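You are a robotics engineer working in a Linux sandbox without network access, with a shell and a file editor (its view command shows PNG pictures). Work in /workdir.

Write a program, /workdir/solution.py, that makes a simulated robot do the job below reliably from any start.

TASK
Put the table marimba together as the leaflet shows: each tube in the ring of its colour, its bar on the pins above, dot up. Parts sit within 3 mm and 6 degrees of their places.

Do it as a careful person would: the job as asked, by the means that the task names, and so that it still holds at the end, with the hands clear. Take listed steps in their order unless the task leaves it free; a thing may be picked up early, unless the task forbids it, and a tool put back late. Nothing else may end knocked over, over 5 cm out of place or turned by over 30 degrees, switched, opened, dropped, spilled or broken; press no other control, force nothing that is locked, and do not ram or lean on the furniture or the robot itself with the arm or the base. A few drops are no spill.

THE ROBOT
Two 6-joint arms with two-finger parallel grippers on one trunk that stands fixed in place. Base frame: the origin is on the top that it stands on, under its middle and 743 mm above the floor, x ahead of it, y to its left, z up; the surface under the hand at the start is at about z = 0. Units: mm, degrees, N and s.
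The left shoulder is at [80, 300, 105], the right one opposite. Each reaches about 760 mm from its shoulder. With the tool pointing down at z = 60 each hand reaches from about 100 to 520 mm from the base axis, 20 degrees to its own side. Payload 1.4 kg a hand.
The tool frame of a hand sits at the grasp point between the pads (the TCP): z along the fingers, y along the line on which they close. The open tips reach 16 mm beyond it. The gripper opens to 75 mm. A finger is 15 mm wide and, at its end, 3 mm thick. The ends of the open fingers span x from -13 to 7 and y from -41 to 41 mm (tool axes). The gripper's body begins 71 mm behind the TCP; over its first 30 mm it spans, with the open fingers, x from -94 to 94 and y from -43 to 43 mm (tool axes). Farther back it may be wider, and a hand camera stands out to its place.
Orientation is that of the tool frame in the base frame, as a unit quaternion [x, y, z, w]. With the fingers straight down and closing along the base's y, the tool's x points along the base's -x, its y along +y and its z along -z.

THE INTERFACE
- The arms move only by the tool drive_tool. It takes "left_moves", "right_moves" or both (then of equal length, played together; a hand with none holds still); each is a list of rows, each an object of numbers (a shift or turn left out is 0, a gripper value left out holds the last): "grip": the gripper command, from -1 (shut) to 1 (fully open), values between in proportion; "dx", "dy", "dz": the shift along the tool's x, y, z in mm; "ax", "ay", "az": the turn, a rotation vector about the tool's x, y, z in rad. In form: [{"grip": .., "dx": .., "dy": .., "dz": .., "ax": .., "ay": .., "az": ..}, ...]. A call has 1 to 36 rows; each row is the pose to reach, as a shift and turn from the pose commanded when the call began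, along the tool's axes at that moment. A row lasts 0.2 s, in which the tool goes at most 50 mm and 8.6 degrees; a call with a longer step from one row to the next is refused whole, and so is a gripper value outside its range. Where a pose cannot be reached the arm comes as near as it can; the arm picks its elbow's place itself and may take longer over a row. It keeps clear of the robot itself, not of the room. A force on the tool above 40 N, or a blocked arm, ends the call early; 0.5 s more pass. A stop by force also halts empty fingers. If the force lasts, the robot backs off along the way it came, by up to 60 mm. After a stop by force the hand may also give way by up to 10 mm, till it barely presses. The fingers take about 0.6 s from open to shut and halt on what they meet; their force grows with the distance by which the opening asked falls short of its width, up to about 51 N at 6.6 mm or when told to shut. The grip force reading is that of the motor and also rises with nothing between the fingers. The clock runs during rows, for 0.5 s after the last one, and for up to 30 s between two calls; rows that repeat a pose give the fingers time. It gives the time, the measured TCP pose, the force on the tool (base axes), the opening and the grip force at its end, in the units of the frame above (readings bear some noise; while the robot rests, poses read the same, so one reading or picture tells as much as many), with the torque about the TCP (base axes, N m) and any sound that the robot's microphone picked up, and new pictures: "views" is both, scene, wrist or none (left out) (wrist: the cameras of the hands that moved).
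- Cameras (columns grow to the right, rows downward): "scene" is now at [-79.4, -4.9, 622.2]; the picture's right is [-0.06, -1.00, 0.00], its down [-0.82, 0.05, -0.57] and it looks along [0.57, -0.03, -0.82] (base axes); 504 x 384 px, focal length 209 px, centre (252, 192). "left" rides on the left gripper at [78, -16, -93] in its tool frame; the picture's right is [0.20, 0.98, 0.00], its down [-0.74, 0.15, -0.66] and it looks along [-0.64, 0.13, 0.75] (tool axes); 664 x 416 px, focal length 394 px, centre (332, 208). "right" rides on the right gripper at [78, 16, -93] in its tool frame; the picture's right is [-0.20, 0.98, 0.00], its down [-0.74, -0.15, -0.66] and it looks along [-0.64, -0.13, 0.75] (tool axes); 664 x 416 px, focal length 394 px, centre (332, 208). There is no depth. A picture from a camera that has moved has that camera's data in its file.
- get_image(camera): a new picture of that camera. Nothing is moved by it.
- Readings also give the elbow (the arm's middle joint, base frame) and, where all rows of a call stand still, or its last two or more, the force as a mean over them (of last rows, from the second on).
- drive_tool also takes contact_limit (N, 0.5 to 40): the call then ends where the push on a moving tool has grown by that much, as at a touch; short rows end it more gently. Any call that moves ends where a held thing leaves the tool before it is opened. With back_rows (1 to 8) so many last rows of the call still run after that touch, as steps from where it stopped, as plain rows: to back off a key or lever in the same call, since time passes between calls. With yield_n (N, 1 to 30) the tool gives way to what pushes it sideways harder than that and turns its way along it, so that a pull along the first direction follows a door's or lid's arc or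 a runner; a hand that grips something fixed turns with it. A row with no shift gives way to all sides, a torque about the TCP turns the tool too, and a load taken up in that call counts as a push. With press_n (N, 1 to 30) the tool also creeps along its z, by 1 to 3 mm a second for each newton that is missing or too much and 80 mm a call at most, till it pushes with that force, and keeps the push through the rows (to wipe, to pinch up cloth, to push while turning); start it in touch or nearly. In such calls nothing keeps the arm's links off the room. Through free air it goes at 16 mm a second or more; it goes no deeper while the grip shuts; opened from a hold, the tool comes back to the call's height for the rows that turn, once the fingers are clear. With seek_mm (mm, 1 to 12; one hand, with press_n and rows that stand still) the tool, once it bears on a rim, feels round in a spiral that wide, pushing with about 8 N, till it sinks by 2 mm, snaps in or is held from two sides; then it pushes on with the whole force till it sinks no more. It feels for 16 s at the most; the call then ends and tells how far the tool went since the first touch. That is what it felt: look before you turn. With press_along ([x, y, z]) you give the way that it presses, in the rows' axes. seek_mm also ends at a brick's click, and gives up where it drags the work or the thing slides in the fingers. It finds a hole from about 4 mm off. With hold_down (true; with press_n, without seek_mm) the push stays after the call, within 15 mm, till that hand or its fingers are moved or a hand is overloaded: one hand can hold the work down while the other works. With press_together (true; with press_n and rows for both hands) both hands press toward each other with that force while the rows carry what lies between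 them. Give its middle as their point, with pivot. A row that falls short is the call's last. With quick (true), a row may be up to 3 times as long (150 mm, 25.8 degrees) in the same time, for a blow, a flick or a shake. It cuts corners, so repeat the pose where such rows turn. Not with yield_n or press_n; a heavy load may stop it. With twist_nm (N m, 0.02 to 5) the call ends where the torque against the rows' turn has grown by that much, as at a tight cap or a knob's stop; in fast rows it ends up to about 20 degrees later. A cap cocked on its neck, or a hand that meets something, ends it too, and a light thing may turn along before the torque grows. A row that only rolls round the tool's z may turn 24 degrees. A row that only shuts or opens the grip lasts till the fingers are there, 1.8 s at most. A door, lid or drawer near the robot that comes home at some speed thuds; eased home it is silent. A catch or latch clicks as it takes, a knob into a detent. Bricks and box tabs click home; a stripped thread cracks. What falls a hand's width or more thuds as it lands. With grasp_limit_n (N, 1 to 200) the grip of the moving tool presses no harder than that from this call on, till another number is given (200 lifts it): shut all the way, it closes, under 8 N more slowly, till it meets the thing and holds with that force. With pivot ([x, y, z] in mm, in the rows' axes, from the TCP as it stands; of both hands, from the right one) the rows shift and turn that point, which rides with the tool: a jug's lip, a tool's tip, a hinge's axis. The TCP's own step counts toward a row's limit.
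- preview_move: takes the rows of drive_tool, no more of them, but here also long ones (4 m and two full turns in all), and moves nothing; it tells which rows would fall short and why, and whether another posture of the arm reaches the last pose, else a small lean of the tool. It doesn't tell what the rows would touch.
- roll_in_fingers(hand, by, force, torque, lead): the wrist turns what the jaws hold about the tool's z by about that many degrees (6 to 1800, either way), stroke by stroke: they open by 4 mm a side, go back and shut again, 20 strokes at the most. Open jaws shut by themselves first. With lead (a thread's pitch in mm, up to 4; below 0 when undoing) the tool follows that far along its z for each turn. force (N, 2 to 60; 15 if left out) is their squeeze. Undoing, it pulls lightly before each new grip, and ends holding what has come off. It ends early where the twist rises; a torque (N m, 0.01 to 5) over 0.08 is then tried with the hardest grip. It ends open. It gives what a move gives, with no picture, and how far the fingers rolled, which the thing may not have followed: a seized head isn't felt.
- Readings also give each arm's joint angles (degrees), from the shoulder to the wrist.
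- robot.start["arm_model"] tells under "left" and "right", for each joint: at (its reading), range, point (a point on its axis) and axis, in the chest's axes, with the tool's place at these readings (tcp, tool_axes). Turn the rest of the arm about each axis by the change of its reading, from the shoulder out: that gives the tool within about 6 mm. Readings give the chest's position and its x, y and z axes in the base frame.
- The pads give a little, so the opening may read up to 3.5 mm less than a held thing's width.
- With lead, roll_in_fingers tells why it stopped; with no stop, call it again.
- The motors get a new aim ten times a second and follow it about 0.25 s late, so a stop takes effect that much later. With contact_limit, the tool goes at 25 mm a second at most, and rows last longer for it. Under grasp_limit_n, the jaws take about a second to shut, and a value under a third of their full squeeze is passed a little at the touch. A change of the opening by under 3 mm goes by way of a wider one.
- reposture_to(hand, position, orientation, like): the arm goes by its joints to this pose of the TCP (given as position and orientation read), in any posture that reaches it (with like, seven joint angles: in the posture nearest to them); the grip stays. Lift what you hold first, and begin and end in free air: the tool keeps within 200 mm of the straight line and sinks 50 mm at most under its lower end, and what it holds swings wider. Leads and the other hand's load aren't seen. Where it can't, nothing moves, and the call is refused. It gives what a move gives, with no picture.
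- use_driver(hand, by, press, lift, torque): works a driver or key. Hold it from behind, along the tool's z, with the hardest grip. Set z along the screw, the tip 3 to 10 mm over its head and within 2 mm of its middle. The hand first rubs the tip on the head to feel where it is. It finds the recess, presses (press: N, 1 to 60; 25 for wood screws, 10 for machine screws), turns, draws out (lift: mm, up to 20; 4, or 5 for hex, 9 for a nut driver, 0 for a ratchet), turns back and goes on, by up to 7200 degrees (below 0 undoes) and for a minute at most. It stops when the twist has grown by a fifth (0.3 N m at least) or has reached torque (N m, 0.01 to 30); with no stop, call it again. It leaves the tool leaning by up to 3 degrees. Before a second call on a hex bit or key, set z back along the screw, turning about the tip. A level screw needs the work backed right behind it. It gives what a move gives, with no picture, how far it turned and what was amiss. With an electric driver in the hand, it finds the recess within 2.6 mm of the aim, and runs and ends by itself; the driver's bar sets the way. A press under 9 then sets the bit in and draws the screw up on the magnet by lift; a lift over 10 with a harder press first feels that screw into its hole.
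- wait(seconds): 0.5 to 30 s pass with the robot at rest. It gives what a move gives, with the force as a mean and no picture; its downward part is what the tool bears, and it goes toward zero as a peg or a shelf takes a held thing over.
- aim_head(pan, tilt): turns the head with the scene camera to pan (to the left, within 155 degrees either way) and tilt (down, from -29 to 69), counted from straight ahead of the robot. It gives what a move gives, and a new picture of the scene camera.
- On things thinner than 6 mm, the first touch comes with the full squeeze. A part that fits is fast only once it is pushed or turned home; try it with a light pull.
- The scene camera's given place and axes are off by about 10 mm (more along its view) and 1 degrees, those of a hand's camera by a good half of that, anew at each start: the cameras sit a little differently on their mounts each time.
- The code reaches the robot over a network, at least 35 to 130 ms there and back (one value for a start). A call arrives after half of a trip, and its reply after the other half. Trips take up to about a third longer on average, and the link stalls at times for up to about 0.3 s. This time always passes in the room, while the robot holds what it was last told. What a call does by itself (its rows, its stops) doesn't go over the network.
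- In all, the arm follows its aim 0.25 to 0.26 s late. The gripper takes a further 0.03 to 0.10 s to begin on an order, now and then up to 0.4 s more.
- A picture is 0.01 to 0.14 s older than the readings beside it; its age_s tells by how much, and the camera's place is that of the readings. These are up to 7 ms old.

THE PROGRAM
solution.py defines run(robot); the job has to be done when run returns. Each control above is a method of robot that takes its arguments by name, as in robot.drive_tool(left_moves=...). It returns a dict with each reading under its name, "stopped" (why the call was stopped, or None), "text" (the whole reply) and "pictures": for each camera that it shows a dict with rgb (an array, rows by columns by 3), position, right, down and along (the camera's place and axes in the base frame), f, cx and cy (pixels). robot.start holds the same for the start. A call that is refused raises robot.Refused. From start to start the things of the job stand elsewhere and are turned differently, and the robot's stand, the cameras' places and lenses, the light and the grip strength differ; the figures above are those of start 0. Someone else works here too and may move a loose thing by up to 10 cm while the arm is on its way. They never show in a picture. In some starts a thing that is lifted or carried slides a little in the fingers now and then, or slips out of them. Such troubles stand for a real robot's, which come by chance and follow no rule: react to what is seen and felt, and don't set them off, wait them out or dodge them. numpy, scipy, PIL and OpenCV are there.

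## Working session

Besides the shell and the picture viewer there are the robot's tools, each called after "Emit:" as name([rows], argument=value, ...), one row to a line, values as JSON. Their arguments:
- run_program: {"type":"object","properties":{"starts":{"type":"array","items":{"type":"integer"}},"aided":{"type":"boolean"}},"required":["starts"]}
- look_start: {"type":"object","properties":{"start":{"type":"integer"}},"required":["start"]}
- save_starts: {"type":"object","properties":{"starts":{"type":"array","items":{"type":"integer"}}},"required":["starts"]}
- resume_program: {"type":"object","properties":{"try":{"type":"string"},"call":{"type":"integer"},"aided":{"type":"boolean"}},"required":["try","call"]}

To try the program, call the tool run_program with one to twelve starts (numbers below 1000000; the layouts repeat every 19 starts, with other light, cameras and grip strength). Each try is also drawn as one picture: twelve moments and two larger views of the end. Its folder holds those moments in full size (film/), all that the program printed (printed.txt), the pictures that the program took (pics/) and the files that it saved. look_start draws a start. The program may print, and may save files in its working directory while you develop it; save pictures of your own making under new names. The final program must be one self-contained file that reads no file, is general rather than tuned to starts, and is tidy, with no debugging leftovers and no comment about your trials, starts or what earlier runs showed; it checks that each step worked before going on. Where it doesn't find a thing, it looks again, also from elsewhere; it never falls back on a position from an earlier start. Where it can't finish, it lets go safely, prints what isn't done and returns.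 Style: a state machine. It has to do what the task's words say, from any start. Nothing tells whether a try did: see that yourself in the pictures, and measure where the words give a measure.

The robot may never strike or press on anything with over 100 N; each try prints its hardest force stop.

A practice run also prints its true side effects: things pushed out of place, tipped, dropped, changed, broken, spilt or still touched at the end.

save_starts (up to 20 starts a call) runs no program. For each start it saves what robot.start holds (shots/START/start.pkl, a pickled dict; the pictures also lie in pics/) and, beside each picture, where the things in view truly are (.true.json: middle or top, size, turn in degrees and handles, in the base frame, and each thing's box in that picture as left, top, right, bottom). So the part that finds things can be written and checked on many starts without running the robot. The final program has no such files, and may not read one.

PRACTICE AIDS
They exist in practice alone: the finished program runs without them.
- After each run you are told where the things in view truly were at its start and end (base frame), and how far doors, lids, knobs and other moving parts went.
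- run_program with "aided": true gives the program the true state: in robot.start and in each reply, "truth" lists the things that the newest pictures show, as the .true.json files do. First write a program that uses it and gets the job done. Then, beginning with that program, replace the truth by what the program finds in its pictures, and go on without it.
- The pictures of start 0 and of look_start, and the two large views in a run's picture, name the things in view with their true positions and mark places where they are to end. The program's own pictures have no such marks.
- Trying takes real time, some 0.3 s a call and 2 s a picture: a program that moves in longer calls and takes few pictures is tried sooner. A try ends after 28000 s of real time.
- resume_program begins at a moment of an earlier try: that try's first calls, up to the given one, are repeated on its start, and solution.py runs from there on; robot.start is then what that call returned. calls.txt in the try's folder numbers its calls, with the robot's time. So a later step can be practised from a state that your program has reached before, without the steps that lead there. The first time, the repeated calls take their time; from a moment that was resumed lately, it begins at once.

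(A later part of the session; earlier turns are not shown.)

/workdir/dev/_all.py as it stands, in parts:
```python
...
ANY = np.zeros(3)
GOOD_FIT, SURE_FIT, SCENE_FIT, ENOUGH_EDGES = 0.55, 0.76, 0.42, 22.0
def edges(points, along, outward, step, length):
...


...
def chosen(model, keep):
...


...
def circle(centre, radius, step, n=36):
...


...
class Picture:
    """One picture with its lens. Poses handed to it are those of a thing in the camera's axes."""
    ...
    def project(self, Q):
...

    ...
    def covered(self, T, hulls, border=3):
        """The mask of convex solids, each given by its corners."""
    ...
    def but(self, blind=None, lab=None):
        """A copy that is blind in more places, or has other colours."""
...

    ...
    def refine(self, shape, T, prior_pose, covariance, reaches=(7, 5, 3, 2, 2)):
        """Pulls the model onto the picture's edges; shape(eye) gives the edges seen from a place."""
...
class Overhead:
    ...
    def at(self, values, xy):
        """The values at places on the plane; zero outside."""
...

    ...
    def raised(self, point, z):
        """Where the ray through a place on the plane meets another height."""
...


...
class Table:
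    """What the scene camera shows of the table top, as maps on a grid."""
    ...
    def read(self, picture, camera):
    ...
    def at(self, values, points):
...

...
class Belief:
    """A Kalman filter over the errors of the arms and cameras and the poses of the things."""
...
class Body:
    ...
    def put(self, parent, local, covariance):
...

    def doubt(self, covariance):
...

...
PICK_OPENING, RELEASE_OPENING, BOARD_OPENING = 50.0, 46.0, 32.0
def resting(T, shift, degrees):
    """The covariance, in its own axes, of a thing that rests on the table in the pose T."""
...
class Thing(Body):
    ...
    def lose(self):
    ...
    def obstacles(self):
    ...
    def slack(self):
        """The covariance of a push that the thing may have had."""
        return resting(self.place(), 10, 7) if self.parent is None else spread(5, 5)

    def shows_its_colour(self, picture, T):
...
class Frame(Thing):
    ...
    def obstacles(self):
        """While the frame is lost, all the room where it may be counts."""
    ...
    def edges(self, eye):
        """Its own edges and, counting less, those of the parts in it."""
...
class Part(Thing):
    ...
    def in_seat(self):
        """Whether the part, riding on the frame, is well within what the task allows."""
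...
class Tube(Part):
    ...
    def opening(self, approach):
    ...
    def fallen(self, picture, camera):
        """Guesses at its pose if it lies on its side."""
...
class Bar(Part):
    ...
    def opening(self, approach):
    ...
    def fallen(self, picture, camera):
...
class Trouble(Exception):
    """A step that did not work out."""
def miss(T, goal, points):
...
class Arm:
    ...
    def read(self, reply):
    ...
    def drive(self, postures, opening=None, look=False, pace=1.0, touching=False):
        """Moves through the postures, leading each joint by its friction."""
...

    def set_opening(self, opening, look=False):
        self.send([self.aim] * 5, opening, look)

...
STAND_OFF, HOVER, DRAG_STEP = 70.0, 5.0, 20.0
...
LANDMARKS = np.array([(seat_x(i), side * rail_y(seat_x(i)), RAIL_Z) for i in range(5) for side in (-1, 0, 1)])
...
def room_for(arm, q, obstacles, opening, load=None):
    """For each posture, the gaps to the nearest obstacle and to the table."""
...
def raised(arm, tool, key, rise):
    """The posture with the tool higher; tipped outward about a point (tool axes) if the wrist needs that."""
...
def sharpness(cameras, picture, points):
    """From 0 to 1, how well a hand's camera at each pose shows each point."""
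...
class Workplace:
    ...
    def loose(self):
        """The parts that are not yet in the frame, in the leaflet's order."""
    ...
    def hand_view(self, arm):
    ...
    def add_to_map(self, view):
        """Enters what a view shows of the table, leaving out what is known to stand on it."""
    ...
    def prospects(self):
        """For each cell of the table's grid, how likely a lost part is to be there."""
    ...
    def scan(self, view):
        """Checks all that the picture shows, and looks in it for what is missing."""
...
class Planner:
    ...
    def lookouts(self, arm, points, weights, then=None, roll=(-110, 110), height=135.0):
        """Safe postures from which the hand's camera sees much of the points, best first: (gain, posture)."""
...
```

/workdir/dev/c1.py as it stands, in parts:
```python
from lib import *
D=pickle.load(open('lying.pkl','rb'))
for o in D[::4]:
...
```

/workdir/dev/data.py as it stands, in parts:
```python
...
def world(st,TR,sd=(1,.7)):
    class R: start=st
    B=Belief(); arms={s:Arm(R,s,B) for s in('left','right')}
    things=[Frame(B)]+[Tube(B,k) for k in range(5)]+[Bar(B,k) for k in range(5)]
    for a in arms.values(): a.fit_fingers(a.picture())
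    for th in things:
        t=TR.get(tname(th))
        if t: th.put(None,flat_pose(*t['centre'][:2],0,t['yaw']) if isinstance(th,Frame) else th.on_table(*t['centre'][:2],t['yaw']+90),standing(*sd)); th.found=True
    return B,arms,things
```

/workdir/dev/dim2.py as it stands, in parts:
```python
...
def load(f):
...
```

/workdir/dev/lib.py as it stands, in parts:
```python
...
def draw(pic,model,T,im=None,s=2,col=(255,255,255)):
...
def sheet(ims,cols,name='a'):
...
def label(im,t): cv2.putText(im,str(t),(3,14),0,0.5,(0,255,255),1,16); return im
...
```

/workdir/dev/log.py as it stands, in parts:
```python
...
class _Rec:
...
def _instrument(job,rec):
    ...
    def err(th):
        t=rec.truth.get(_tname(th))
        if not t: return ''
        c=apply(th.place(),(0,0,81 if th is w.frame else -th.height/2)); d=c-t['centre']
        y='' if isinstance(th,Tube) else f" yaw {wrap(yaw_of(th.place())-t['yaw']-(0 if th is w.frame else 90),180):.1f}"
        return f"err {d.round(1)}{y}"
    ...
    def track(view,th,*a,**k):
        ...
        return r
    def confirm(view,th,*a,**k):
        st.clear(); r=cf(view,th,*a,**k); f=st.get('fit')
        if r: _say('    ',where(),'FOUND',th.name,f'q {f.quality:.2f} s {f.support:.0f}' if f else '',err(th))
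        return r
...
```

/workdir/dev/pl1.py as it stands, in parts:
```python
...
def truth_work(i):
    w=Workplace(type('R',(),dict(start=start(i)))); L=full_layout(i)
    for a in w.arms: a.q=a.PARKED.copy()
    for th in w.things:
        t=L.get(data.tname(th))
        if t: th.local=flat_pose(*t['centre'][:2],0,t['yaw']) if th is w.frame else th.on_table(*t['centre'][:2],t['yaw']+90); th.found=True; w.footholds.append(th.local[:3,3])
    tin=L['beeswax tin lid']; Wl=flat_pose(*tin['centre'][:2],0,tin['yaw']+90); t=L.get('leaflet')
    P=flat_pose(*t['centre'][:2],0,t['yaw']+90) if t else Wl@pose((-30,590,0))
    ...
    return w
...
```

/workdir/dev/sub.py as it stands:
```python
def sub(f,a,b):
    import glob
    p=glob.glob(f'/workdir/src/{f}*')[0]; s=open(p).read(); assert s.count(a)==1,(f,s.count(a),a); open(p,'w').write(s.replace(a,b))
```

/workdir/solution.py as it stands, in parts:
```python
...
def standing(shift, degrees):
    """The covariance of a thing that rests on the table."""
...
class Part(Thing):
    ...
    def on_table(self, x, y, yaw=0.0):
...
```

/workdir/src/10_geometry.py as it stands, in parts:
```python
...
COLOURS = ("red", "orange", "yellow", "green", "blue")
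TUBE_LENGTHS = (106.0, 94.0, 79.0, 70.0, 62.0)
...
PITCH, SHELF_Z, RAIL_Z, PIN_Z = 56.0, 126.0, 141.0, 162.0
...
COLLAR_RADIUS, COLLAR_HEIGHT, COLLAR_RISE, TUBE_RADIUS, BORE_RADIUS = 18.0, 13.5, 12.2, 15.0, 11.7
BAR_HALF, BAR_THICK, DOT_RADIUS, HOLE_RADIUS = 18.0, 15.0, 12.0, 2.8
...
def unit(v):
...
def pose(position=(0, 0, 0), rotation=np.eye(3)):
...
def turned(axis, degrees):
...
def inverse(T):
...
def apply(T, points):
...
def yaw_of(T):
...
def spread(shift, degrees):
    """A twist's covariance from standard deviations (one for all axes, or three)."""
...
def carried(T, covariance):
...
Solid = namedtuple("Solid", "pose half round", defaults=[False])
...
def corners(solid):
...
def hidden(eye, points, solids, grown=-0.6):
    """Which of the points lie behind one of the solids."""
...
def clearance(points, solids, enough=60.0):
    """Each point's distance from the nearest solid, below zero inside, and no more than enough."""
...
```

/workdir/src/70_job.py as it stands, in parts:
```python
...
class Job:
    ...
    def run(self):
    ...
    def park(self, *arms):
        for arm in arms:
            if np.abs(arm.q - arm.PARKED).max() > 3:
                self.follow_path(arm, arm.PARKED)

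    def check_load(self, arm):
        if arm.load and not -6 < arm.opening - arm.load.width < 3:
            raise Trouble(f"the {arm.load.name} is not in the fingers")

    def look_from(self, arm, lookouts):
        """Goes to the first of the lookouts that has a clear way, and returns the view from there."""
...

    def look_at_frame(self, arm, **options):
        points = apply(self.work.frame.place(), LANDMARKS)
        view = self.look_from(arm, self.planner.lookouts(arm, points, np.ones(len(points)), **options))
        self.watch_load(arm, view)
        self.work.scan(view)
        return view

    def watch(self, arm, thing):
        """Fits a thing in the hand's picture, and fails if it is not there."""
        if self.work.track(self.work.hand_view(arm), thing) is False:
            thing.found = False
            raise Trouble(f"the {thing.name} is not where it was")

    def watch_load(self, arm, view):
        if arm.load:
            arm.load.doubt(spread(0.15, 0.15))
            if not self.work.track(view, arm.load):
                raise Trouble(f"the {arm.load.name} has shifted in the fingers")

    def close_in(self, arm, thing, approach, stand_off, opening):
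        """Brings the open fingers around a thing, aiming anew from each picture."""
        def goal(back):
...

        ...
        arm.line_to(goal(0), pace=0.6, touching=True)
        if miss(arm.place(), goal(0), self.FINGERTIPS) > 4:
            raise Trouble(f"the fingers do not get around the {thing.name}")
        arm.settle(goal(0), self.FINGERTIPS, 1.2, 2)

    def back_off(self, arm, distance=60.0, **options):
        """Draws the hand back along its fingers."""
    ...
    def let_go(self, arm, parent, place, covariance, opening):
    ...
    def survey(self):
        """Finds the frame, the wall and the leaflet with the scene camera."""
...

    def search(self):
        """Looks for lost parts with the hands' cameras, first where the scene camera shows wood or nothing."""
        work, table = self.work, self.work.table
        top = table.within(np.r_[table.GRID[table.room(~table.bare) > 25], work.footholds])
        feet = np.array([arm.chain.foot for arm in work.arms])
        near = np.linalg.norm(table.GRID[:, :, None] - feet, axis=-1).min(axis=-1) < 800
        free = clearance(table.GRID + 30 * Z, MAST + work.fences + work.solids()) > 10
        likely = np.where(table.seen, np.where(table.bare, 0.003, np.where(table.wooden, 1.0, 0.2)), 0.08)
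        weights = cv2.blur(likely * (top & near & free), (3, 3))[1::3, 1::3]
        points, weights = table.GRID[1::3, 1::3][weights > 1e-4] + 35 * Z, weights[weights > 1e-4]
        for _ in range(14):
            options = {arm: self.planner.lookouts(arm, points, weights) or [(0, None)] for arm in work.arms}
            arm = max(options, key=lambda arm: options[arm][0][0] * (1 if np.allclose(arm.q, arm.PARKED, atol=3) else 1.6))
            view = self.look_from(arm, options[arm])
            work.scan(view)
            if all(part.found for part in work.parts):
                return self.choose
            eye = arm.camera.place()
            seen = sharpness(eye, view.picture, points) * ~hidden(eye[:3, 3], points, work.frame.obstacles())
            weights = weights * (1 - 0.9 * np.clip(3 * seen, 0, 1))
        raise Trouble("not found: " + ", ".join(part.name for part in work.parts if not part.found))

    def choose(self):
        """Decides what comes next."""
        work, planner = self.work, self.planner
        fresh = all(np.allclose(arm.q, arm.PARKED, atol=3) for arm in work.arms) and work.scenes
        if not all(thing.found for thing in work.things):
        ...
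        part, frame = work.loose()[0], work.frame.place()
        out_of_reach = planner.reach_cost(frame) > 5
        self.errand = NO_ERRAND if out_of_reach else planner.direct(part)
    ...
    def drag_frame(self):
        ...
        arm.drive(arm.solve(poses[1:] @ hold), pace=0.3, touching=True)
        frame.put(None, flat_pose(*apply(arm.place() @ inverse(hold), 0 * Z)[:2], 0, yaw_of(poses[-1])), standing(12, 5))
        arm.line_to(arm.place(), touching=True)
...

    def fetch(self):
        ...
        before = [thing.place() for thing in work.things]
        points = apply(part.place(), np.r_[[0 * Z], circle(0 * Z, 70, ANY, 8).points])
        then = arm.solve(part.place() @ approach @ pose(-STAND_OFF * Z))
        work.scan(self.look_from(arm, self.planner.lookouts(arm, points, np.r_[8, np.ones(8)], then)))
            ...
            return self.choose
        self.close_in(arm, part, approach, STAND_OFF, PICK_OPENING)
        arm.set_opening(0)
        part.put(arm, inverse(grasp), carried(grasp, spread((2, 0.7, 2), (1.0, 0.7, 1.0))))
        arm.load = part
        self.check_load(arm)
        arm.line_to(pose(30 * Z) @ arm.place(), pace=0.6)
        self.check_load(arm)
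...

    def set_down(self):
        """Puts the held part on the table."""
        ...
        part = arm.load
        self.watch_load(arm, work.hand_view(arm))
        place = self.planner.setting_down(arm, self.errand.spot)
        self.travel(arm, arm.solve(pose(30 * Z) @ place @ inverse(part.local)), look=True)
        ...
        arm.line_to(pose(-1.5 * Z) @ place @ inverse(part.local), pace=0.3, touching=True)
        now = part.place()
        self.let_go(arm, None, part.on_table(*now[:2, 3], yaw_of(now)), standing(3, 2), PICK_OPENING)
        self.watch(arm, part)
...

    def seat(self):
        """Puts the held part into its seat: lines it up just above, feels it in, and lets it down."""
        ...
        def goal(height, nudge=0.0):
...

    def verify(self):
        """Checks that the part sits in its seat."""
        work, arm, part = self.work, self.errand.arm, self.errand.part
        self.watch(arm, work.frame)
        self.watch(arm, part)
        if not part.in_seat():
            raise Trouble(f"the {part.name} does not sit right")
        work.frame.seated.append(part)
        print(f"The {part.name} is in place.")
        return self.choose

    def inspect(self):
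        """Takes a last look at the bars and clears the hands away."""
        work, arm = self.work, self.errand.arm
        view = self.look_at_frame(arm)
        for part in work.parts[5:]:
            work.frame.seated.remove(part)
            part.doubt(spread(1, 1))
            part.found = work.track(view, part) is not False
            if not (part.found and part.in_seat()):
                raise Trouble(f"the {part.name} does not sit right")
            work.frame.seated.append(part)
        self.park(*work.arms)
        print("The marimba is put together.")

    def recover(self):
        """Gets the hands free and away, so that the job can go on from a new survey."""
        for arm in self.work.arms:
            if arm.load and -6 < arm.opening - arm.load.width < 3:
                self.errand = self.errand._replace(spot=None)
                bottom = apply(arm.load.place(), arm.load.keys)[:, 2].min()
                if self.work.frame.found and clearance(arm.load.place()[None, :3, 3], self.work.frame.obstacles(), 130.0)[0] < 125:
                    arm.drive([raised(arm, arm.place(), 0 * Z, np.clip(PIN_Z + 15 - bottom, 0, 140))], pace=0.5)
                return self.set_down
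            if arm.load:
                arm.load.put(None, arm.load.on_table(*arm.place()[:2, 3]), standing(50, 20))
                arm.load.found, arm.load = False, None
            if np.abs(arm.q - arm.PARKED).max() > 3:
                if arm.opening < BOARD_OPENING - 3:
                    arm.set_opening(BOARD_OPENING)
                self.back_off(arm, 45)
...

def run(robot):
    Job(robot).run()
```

```bash
cd /workdir/dev && python - <<'EOF'
from sub import sub
sub('47','''        return resting(self.place(), 10, 7) if self.parent is None else spread(5, 5)
''','''        if self.parent is None:
            return resting(self.local, 10, 7)
        if isinstance(self.parent, Frame):
            return spread(5, 5)
        return carried(inverse(self.local), spread((6, 1, 6), (3, 8, 4)))
''')
sub('50','''    def set_opening(''','''    def holds(self):
        return self.load is not None and 6 < self.opening < self.load.width + 8

    def parked(self):
        return np.allclose(self.q, self.PARKED, atol=3)

    def set_opening(''')
sub('70','''            if np.abs(arm.q - arm.PARKED).max() > 3:
                self.follow_path''','''            if not arm.parked():
                self.follow_path''')
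sub('70','if arm.load and not -6 < arm.opening - arm.load.width < 3:','if arm.load and not arm.holds():')
sub('70','''            thing.found = False
            raise Trouble(f"the {thing.name} is not where it was")''','''            thing.lose()
            raise Trouble(f"the {thing.name} is not where it was")''')
sub('70','''        self.watch_load(arm, view)
        self.work.scan(view)
        return view''','''        self.watch_load(arm, view)
        self.work.scan(view)
        return view''')
sub('70','''    def watch_load(self, arm, view):
        if arm.load:
            arm.load.doubt(spread(0.15, 0.15))
            if not self.work.track(view, arm.load):
                raise Trouble(f"the {arm.load.name} has shifted in the fingers")
''','''    def watch_load(self, arm, view):
        if arm.load and not self.work.track_load(view, arm.load):
            raise Trouble(f"the {arm.load.name} has shifted in the fingers")
''')
sub('60','''    def confirm(''','''    def track_load(self, view, part):
        """Fits a held part, which may have slid or swung between the pads."""
        held = part.local
        part.doubt(spread(0.15, 0.15))
        if self.track(view, part):
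            return True
        for swing in (20, -20, 40, -40, 60, -60):
            part.put(part.parent, pose(8 * Z) @ turned(Y, swing) @ pose(-8 * Z) @ held, part.slack())
            if self.track(view, part, SURE_FIT):
                return True
        part.put(part.parent, held, part.slack() / 4)
        return False

    def confirm(''')
sub('70','''        if miss(arm.place(), goal(0), self.FINGERTIPS) > 4:
''','''        if miss(arm.place(), goal(0), self.FINGERTIPS) > 4:
            self.planner.snags.append(goal(0))
''')
s=open('../src/70_job.py').read(); a=s.index('    def search'); b=s.index('    def choose')
s=s[:a]+'''    def search(self):
        """Looks for lost parts with the hands' cameras, first where the table's map shows wood or nothing."""
        work = self.work
        points = Table.GRID[1::3, 1::3].reshape(-1, 3) + 35 * Z
        unchecked = np.ones(len(points))
        for _ in range(14):
            weights = work.table.at(work.prospects(), points) * unchecked
            best = np.argsort(-weights)[:400]
            options = {arm: self.planner.lookouts(arm, points[best], weights[best]) or [(0, None)] for arm in work.arms}
            arm = max(options, key=lambda arm: options[arm][0][0] * (1 if arm.parked() else 1.6))
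            view = self.look_from(arm, options[arm])
            work.scan(view)
            work.add_to_map(view)
            if all(part.found for part in work.parts):
                return self.choose
            eye = arm.camera.place()
            seen = sharpness(eye, view.picture, points) * ~hidden(eye[:3, 3], points, work.frame.obstacles())
            unchecked *= 1 - 0.9 * np.clip(2 * seen, 0, 1)
        raise Trouble("not found: " + ", ".join(part.name for part in work.parts if not part.found))

'''+s[b:]
open('../src/70_job.py','w').write(s)
sub('70','fresh = all(np.allclose(arm.q, arm.PARKED, atol=3) for arm in work.arms) and work.scenes','fresh = work.scenes and all(arm.parked() for arm in work.arms)')
sub('70','''        out_of_reach = planner''','''        if part.parent is work.frame and part.in_seat():
            return self.verify
        out_of_reach = planner''')
sub('70','standing(12, 5))','resting(poses[-1], 12, 5))')
sub('70','''        points = apply(part.place(), np.r_[[0 * Z], circle(0 * Z, 70, ANY, 8).points])
''','''        points = part.place()[:3, 3] + np.r_[[0 * Z], circle(0 * Z, 70, ANY, 8).points]
''')
sub('70','''        self.close_in(arm, part, approach, STAND_OFF, PICK_OPENING)
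        arm.set_opening(0)
        part.put(arm, inverse(grasp), carried(grasp, spread((2, 0.7, 2), (1.0, 0.7, 1.0))))
        arm.load = part
        self.check_load(arm)
''','''        self.close_in(arm, part, approach, STAND_OFF, part.opening(approach))
        arm.set_opening(0)
        if abs(arm.opening + 1.5 - part.width) > 4:
            self.planner.snags.append(arm.place())
            arm.set_opening(part.opening(approach))
            raise Trouble(f"the fingers have missed the {part.name}")
        part.put(arm, inverse(grasp), carried(grasp, spread((2, 0.7, 2), (1.0, 0.7, 1.0))))
        arm.load = part
''')
sub('70','''        self.watch_load(arm, work.hand_view(arm))
        place =''','''        work.track_load(work.hand_view(arm), part)
        place =''')
sub('70','''        self.watch_load(arm, work.hand_view(arm))
        keys =''','''        work.track_load(work.hand_view(arm), part)
        keys =''')
sub('70','''        now = part.place()
        self.let_go(arm, None, part.on_table(*now[:2, 3], yaw_of(now)), standing(3, 2), PICK_OPENING)''','''        self.let_go(arm, None, place, resting(place, 3, 2), PICK_OPENING)''')
s=open('../src/70_job.py').read(); a=s.index('    def verify'); b=s.index('def run(robot)')
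s=s[:a]+'''    def verify(self):
        """Checks that the part sits in its seat, with a second look if the first does not show that."""
        work, part = self.work, self.work.loose()[0]
        arm = min(work.arms, key=lambda arm: np.linalg.norm(arm.place()[:3, 3] - part.place()[:3, 3]))
        view = work.hand_view(arm)
        if not (work.track(view, work.frame) and work.track(view, part) and part.in_seat()):
            view = self.look_at_frame(arm, around=part)
            if not (part.found and work.track(view, part)):
                part.lose()
            if not (part.found and part.parent is work.frame and part.in_seat()):
                raise Trouble(f"the {part.name} does not sit right")
        work.frame.seated.append(part)
        print(f"The {part.name} is in place.")
        return self.choose

    def inspect(self):
        """Takes a last look at the bars and clears the hands away."""
        work = self.work
        view = self.look_at_frame(self.errand.arm)
        for part in work.parts[5:]:
            work.frame.seated.remove(part)
            part.doubt(spread(1, 1))
            if work.track(view, part) is False or not part.in_seat():
                raise Trouble(f"the {part.name} does not seem to sit right")
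            work.frame.seated.append(part)
        self.park(*work.arms)
        print("The marimba is put together.")

    def recover(self):
        """Gets the hands free and away, so that the job can go on from a new survey."""
        work = self.work
        for arm in work.arms:
            if arm.holds():
                self.errand = self.errand._replace(spot=None)
                bottom = apply(arm.load.place(), arm.load.keys)[:, 2].min()
                if clearance(arm.load.place()[None, :3, 3], work.frame.obstacles(), 130.0)[0] < 125 and bottom < PIN_Z:
                    arm.drive([raised(arm, arm.place(), 0 * Z, min(PIN_Z + 15 - bottom, 140))], pace=0.5)
                return self.set_down
            if arm.load:
                arm.load.lose()
                arm.load = None
            if arm.opening < BOARD_OPENING - 3:
                arm.set_opening(BOARD_OPENING)
            if min(room_for(arm, arm.q, work.obstacles(arm), arm.opening)) < 20:
                self.back_off(arm, 45)
        return self.survey

    def give_up(self):
        """Puts down what is held, clears the hands away and tells what is left."""
        for _ in range(3):
            try:
                if self.recover() == self.set_down:
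                    self.set_down()
                self.park(*self.work.arms)
                break
            except (Trouble, self.robot.Refused) as trouble:
                print(f"giving up: {trouble}")
        print("Not in place:", ", ".join(part.name for part in self.work.loose()))


'''+s[b:]
open('../src/70_job.py','w').write(s)
sub('70','''    def look_at_frame(self, arm, **options):
        points = apply(self.work.frame.place(), LANDMARKS)
        view = self.look_from(arm, self.planner.lookouts(arm, points, np.ones(len(points)), **options))''','''    def look_at_frame(self, arm, around=None, **options):
        """Looks at the frame, above all at the seat of one part."""
        weights = 1 + 4 * (LANDMARKS[:, 0] == (np.nan if around is None else around.seat[0, 3]))
        points = apply(self.work.frame.place(), LANDMARKS)
        view = self.look_from(arm, self.planner.lookouts(arm, points, weights, **options))''')
EOF
sed -i 's/-th.height\/2)/-(TUBE_LENGTHS[th.index] if isinstance(th,Tube) else 15)\/2)/' log.py
sed -i "s/th.on_table(\*t\['centre'\]\[:2\],t\['yaw'\]+90)/flat_pose(*t['centre'][:2],0,t['yaw']+90)@th.rests[0]/; s/standing(\*sd)/resting(np.eye(4),*sd)/" pl1.py data.py
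sed -i "s/tin=L\['beeswax tin lid'\]/tin=L.get('beeswax tin lid') or dict(centre=[660,-40],yaw=-90)/" pl1.py
cat > d3.py <<'EOF'
from lib import *
D=pickle.load(open('lying.pkl','rb')); B=Belief(); ims=[]; n=ok=0; t=time.time()
for o in D:
    p=Picture(o['shot']); p.blind=o['blind']; cam=o['cam']; c=np.array(o['truth'][o['name']]['centre']); Q=apply(inverse(cam),c)
    vis=sharpness(cam,p,c[None])[0]; part=Tube(B,COLOURS.index(o['name'].split('-')[0]))
    known=[Solid(*s) for s in o['known']]; pm=p.but(p.covered(inverse(cam),[corners(s) for s in known],0)); res=[]
    for g in part.fallen(pm,cam):
        T=inverse(cam)@g; f=p.refine(part.edges,T,T,carried(T,resting(g,25,6)+spread(1,.3)),(9,7,5,3,2,2)); mid=apply(cam@f.pose,(0,0,-TUBE_LENGTHS[part.index]/2))
        res.append(f'q{f.quality:.2f} s{f.support:.0f} d{np.linalg.norm(mid-c):.0f} g{np.linalg.norm(apply(g,(0,0,-TUBE_LENGTHS[part.index]/2))-mid):.0f}')
        u=p.project(f.pose[:3,3]).astype(int)*2; im=np.pad(draw(p,part.edges(inverse(f.pose)[:3,3]),f.pose),((200,200),(200,200),(0,0))); ims.append(label(im[u[1]+70:u[1]+330,u[0]+70:u[0]+330].copy(),res[-1]))
    if vis>0 or res: print(o['n'],f'vis{vis:.2f}',res)
print((time.time()-t)/len(D)); sheet(ims[:20],5)
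EOF
python d3.py
```

```text
134 vis0.85 ['q0.78 s37 d5 g4']
146 vis0.06 ['q0.78 s17 d5 g11', 'q0.22 s7 d37 g6']
160 vis0.07 ['q0.87 s18 d7 g9', 'q0.16 s5 d28 g2']
161 vis0.13 ['q0.90 s23 d3 g8', 'q0.30 s11 d11 g10']
163 vis0.12 ['q0.83 s12 d3 g6']
183 vis0.38 []
194 vis0.06 ['q0.25 s8 d39 g11']
195 vis0.05 ['q0.85 s18 d4 g10', 'q0.36 s11 d31 g5']
201 vis0.73 []
210 vis0.30 ['q0.84 s30 d3 g2']
211 vis0.06 ['q0.73 s20 d4 g12', 'q0.20 s8 d41 g7']
227 vis0.14 ['q0.34 s12 d10 g3']
232 vis0.00 ['q0.48 s10 d5 g12', 'q0.34 s10 d12 g10']
139 vis0.00 ['q0.37 s6 d610 g5']
141 vis0.00 ['q0.75 s13 d7 g9', 'q0.57 s11 d383 g4']
142 vis0.23 ['q0.64 s16 d16 g3', 'q0.57 s8 d320 g4']
144 vis0.50 ['q0.66 s17 d15 g2']
147 vis0.00 ['q0.49 s10 d411 g3', 'q0.75 s11 d676 g6']
148 vis0.24 ['q0.48 s16 d7 g8', 'q0.68 s14 d7 g8']
149 vis0.14 ['q0.63 s12 d15 g3']
153 vis0.85 ['q0.69 s30 d15 g2', 'q0.67 s38 d5 g1']
156 vis0.00 ['q0.37 s5 d863 g5', 'q0.37 s5 d857 g5', 'q0.25 s13 d350 g2', 'q0.17 s13 d365 g3']
163 vis0.00 ['q0.53 s12 d441 g1']
164 vis0.71 ['q0.57 s19 d14 g4', 'q0.97 s28 d5 g3']
166 vis0.00 ['q0.41 s6 d670 g6']
171 vis0.00 ['q0.42 s5 d329 g8']
175 vis0.00 ['q0.61 s7 d15 g4']
185 vis0.82 ['q0.66 s26 d5 g3']
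186 vis0.32 ['q0.31 s14 d15 g4', 'q0.70 s19 d7 g4']
188 vis0.00 ['q0.23 s4 d997 g3']
192 vis0.00 ['q0.46 s6 d569 g9']
206 vis0.00 ['q0.55 s9 d6 g21']
208 vis0.48 ['q0.65 s19 d15 g2']
213 vis0.22 ['q0.35 s12 d22 g4']
225 vis0.00 ['q0.22 s11 d497 g3', 'q0.31 s11 d422 g1', 'q0.30 s11 d444 g1', 'q0.29 s10 d438 g4']
226 vis0.37 ['q0.68 s15 d14 g2']
227 vis0.00 ['q0.16 s7 d503 g6', 'q0.23 s7 d483 g6', 'q0.15 s7 d390 g7', 'q0.26 s7 d382 g3', 'q0.15 s7 d401 g5', 'q0.26 s7 d381 g6', 'q0.21 s9 d345 g5']
230 vis0.00 ['q0.28 s11 d788 g0']
232 vis0.00 ['q0.69 s10 d964 g5']
233 vis0.00 ['q0.59 s14 d460 g0']
235 vis0.16 ['q0.64 s14 d18 g4']
237 vis0.15 ['q0.63 s11 d16 g4']
247 vis0.00 ['q0.27 s6 d694 g5', 'q0.14 s6 d479 g3', 'q0.24 s7 d469 g3', 'q0.12 s5 d374 g2']
248 vis0.49 ['q0.65 s19 d15 g2']
250 vis0.00 ['q0.44 s7 d552 g6']
257 vis0.00 ['q0.49 s9 d1101 g8', 'q0.80 s10 d1104 g9']
0.2489324784746357
```

View /workdir/view/a.png

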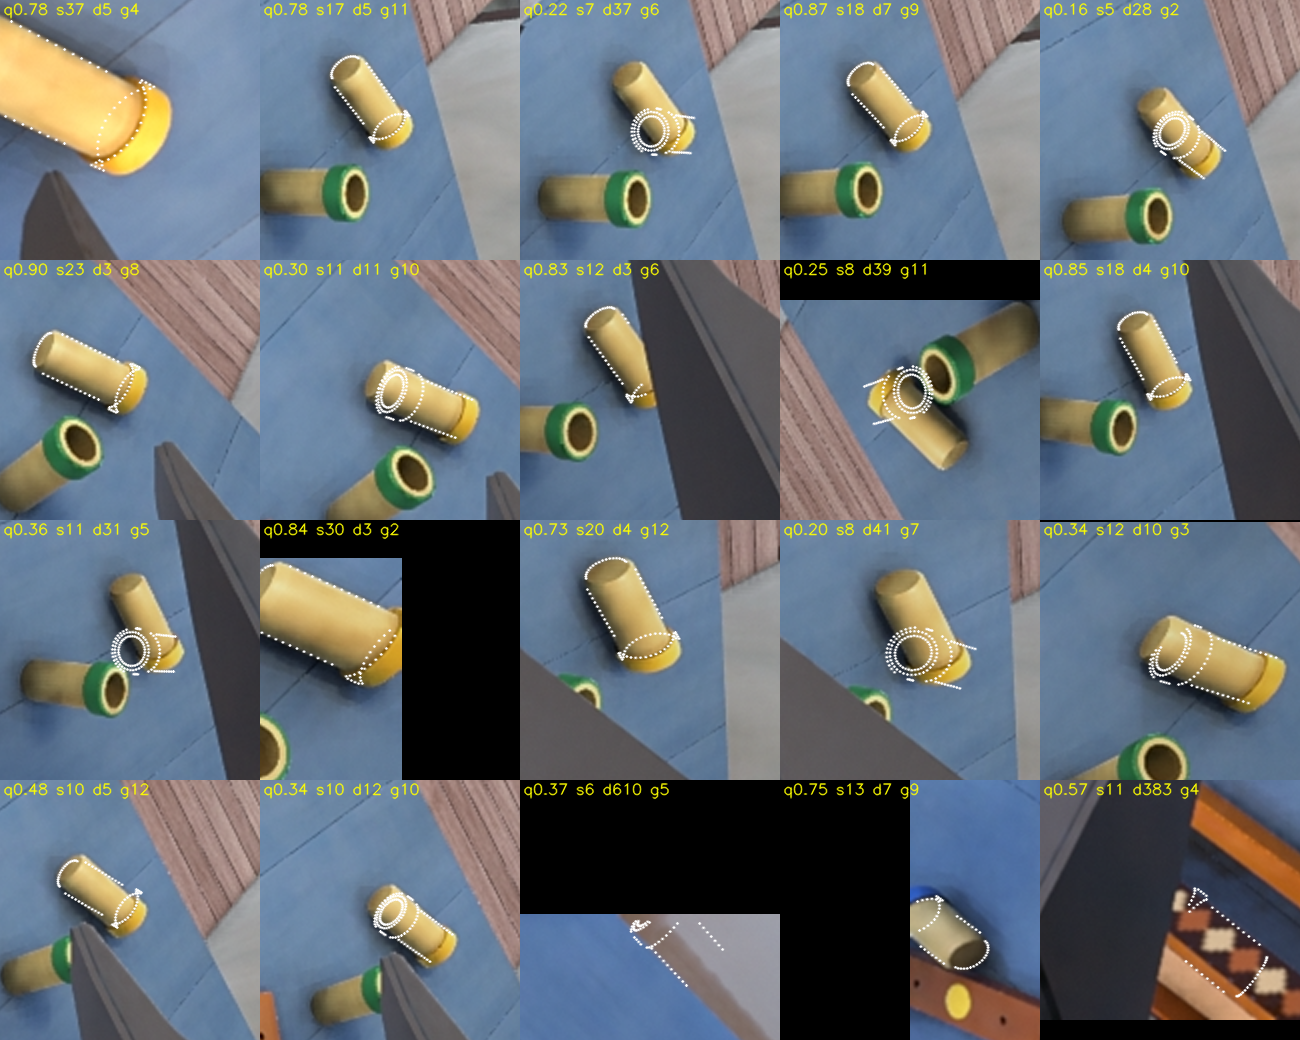

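```bash
cd /workdir/dev && python - <<'EOF'
from sub import sub
sub('30','''    if eye[2] < -0.3 * length:
        foot = circle((0.5 - length) * Z, TUBE_RADIUS - 2.5, ANY)
        parts.append(chosen(foot, (foot.outward @ unit(eye)) * (eye[2] + length) > 0))
    for z, facing in ((-0.4, -1), (0.4 - COLLAR_HEIGHT, 1)):
        ring = circle(z * Z, COLLAR_RADIUS - 0.5, ANY)
        parts.append(chosen(ring, facing * (ring.outward * unit(eye - ring.points)).sum(axis=1) > 0.15))
''','''    rims = [(-0.4, COLLAR_RADIUS - 0.5, -np.sign(eye[2])), (0.4 - COLLAR_HEIGHT, COLLAR_RADIUS - 0.5, 1)]
    if unit(eye)[2] < 0.4:
        rims.append((-length, FOOT_RADIUS, np.sign(eye[2] + length)))
    for z, radius, facing in rims:
        rim = circle(z * Z, radius, ANY)
        parts.append(chosen(rim, facing * (rim.outward * unit(eye - rim.points)).sum(axis=1) > 0.15))
''')
sub('10','BAR_HALF, BAR_THICK,','FOOT_RADIUS = 12.5\nBAR_HALF, BAR_THICK,')
EOF
sed -i 's/    if vis>0 or res: print/    if vis>0.1: print/; s/ims.append(label(im\[u\[1\]+70:u\[1\]+330,u\[0\]+70:u\[0\]+330\].copy(),res\[-1\]))/vis>.2 and ims.append(label(im[u[1]+40:u[1]+360,u[0]+40:u[0]+360].copy(),res[-1]))/; s/u=p.project(f.pose\[:3,3\])/u=p.project(apply(f.pose,(0,0,-35)))/' d3.py; python d3.py
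```

```text
134 vis0.85 ['q0.97 s46 d4 g4']
161 vis0.13 ['q0.99 s25 d3 g8', 'q0.30 s11 d11 g10']
163 vis0.12 ['q0.95 s13 d3 g7']
183 vis0.38 []
201 vis0.73 []
210 vis0.30 ['q0.96 s31 d3 g2']
227 vis0.14 ['q0.34 s12 d10 g3']
142 vis0.23 ['q0.57 s14 d16 g3', 'q0.50 s11 d313 g7']
144 vis0.50 ['q0.58 s14 d15 g2']
148 vis0.24 ['q0.48 s16 d7 g8', 'q0.71 s15 d7 g7']
149 vis0.14 ['q0.90 s17 d5 g13']
153 vis0.85 ['q0.75 s38 d15 g2', 'q0.95 s54 d5 g1']
164 vis0.71 ['q0.60 s20 d17 g3', 'q0.97 s33 d5 g3']
185 vis0.82 ['q0.82 s33 d5 g3']
186 vis0.32 ['q0.31 s14 d15 g4', 'q0.87 s22 d7 g4']
208 vis0.48 ['q0.60 s17 d15 g2']
213 vis0.22 ['q0.35 s12 d22 g4']
226 vis0.37 ['q0.60 s13 d14 g2']
235 vis0.16 ['q0.52 s11 d17 g5']
237 vis0.15 ['q0.52 s9 d16 g4']
248 vis0.49 ['q0.64 s17 d15 g2']
0.2783046703712613
```

View /workdir/view/a.png

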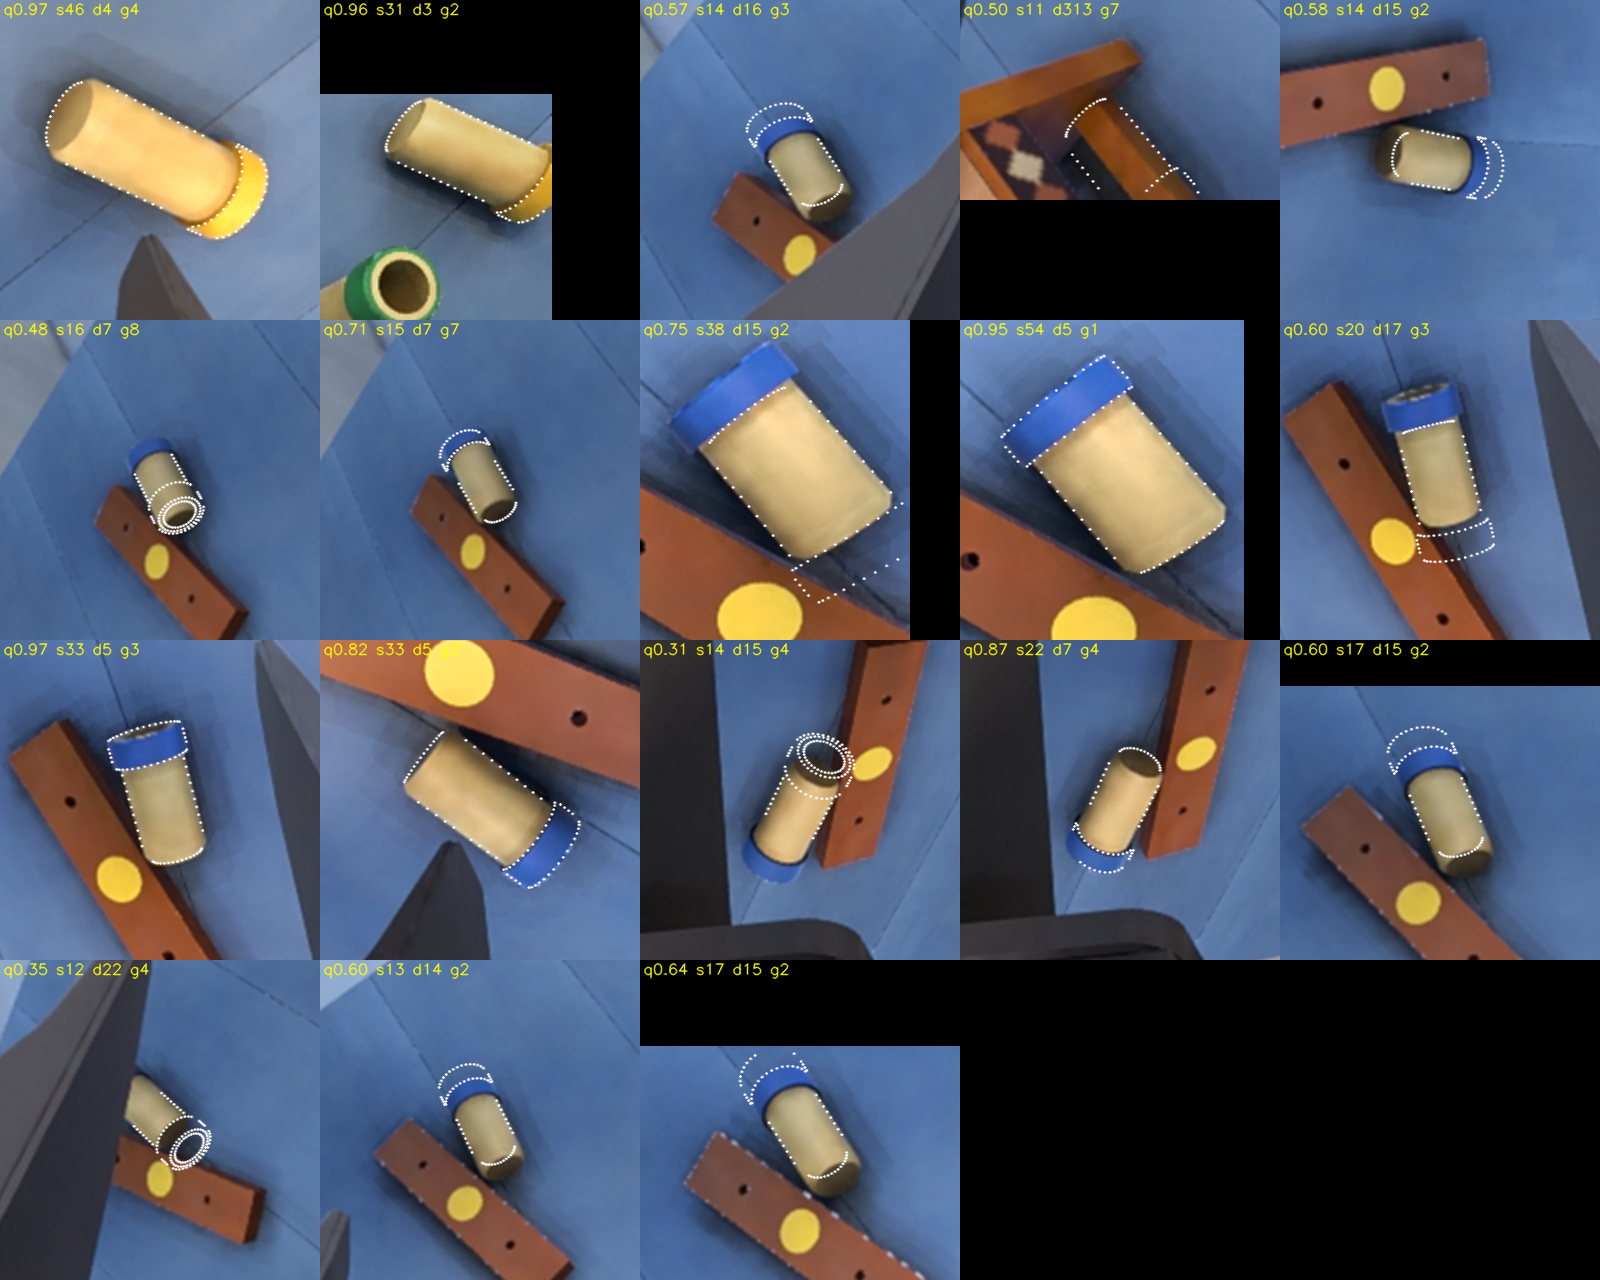

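```bash
cd /workdir; ls; ls src dev runs; wc -l src/*.py; cat dev/mk.sh
```

```text
__pycache__
dev
pics
runs
shots
solution.py
src
start0
view
dev:
_all.py
base.py
c1.py
cal1.py
cal2.py
calls.py
col.pkl
col1.py
crop.py
d1.py
d2.py
d3.py
data.py
dim1.py
dim2.py
dim3.py
dim4.py
e1.py
e2.py
e3.py
e4.py
e5.py
e6.py
e7.py
f1.py
fake.py
feas.py
feas2.py
fing1.py
fing2.py
fing3.py
grid.py
h1.py
h2.py
k1.py
k2.py
kin.py
lab.pkl
lab1.py
layouts.py
lib.py
log.py
lying.pkl
mk.sh
mont.py
pl1.py
pl2.py
plot.py
r1.py
r2.py
r3.py
r4.py
r5.py
r6.py
rp.py
sfm1.py
sfm2.py
sub.py
t1.py
t2.py
t3.py
t4.py
tb1.py
tb2.py
top.py
v1.py
v2.py
v3.py
vis0.py

runs:
002_start1
003_start0
004_start2
005_start4
006_start4
007_start18
007_start7
008_start13
008_start37
009_start13
009_start37
010_start13
011_start18
012_start18
015_start12
015_start17
015_start2
016_start12
016_start17
016_start19
016_start2
016_start22
016_start29
016_start34
016_start8
017_start13
018_start10
018_start11
018_start15
018_start2
018_start3
018_start9
019_start13

src:
10_geometry.py
20_fit.py
30_models.py
35_detect.py
37_table.py
40_chain.py
45_belief.py
47_things.py
50_arm.py
55_plan.py
60_workplace.py
65_planner.py
70_job.py
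   180 src/10_geometry.py
   231 src/20_fit.py
   137 src/30_models.py
   153 src/35_detect.py
    68 src/37_table.py
    74 src/40_chain.py
    66 src/45_belief.py
   166 src/47_things.py
   171 src/50_arm.py
   132 src/55_plan.py
   169 src/60_workplace.py
   184 src/65_planner.py
   359 src/70_job.py
  2090 total
#!/bin/bash
# usage: mk.sh extra.py ...
cd /workdir; cat src/*.py "$@" > solution.py; python -m py_compile solution.py && wc -l solution.py
```

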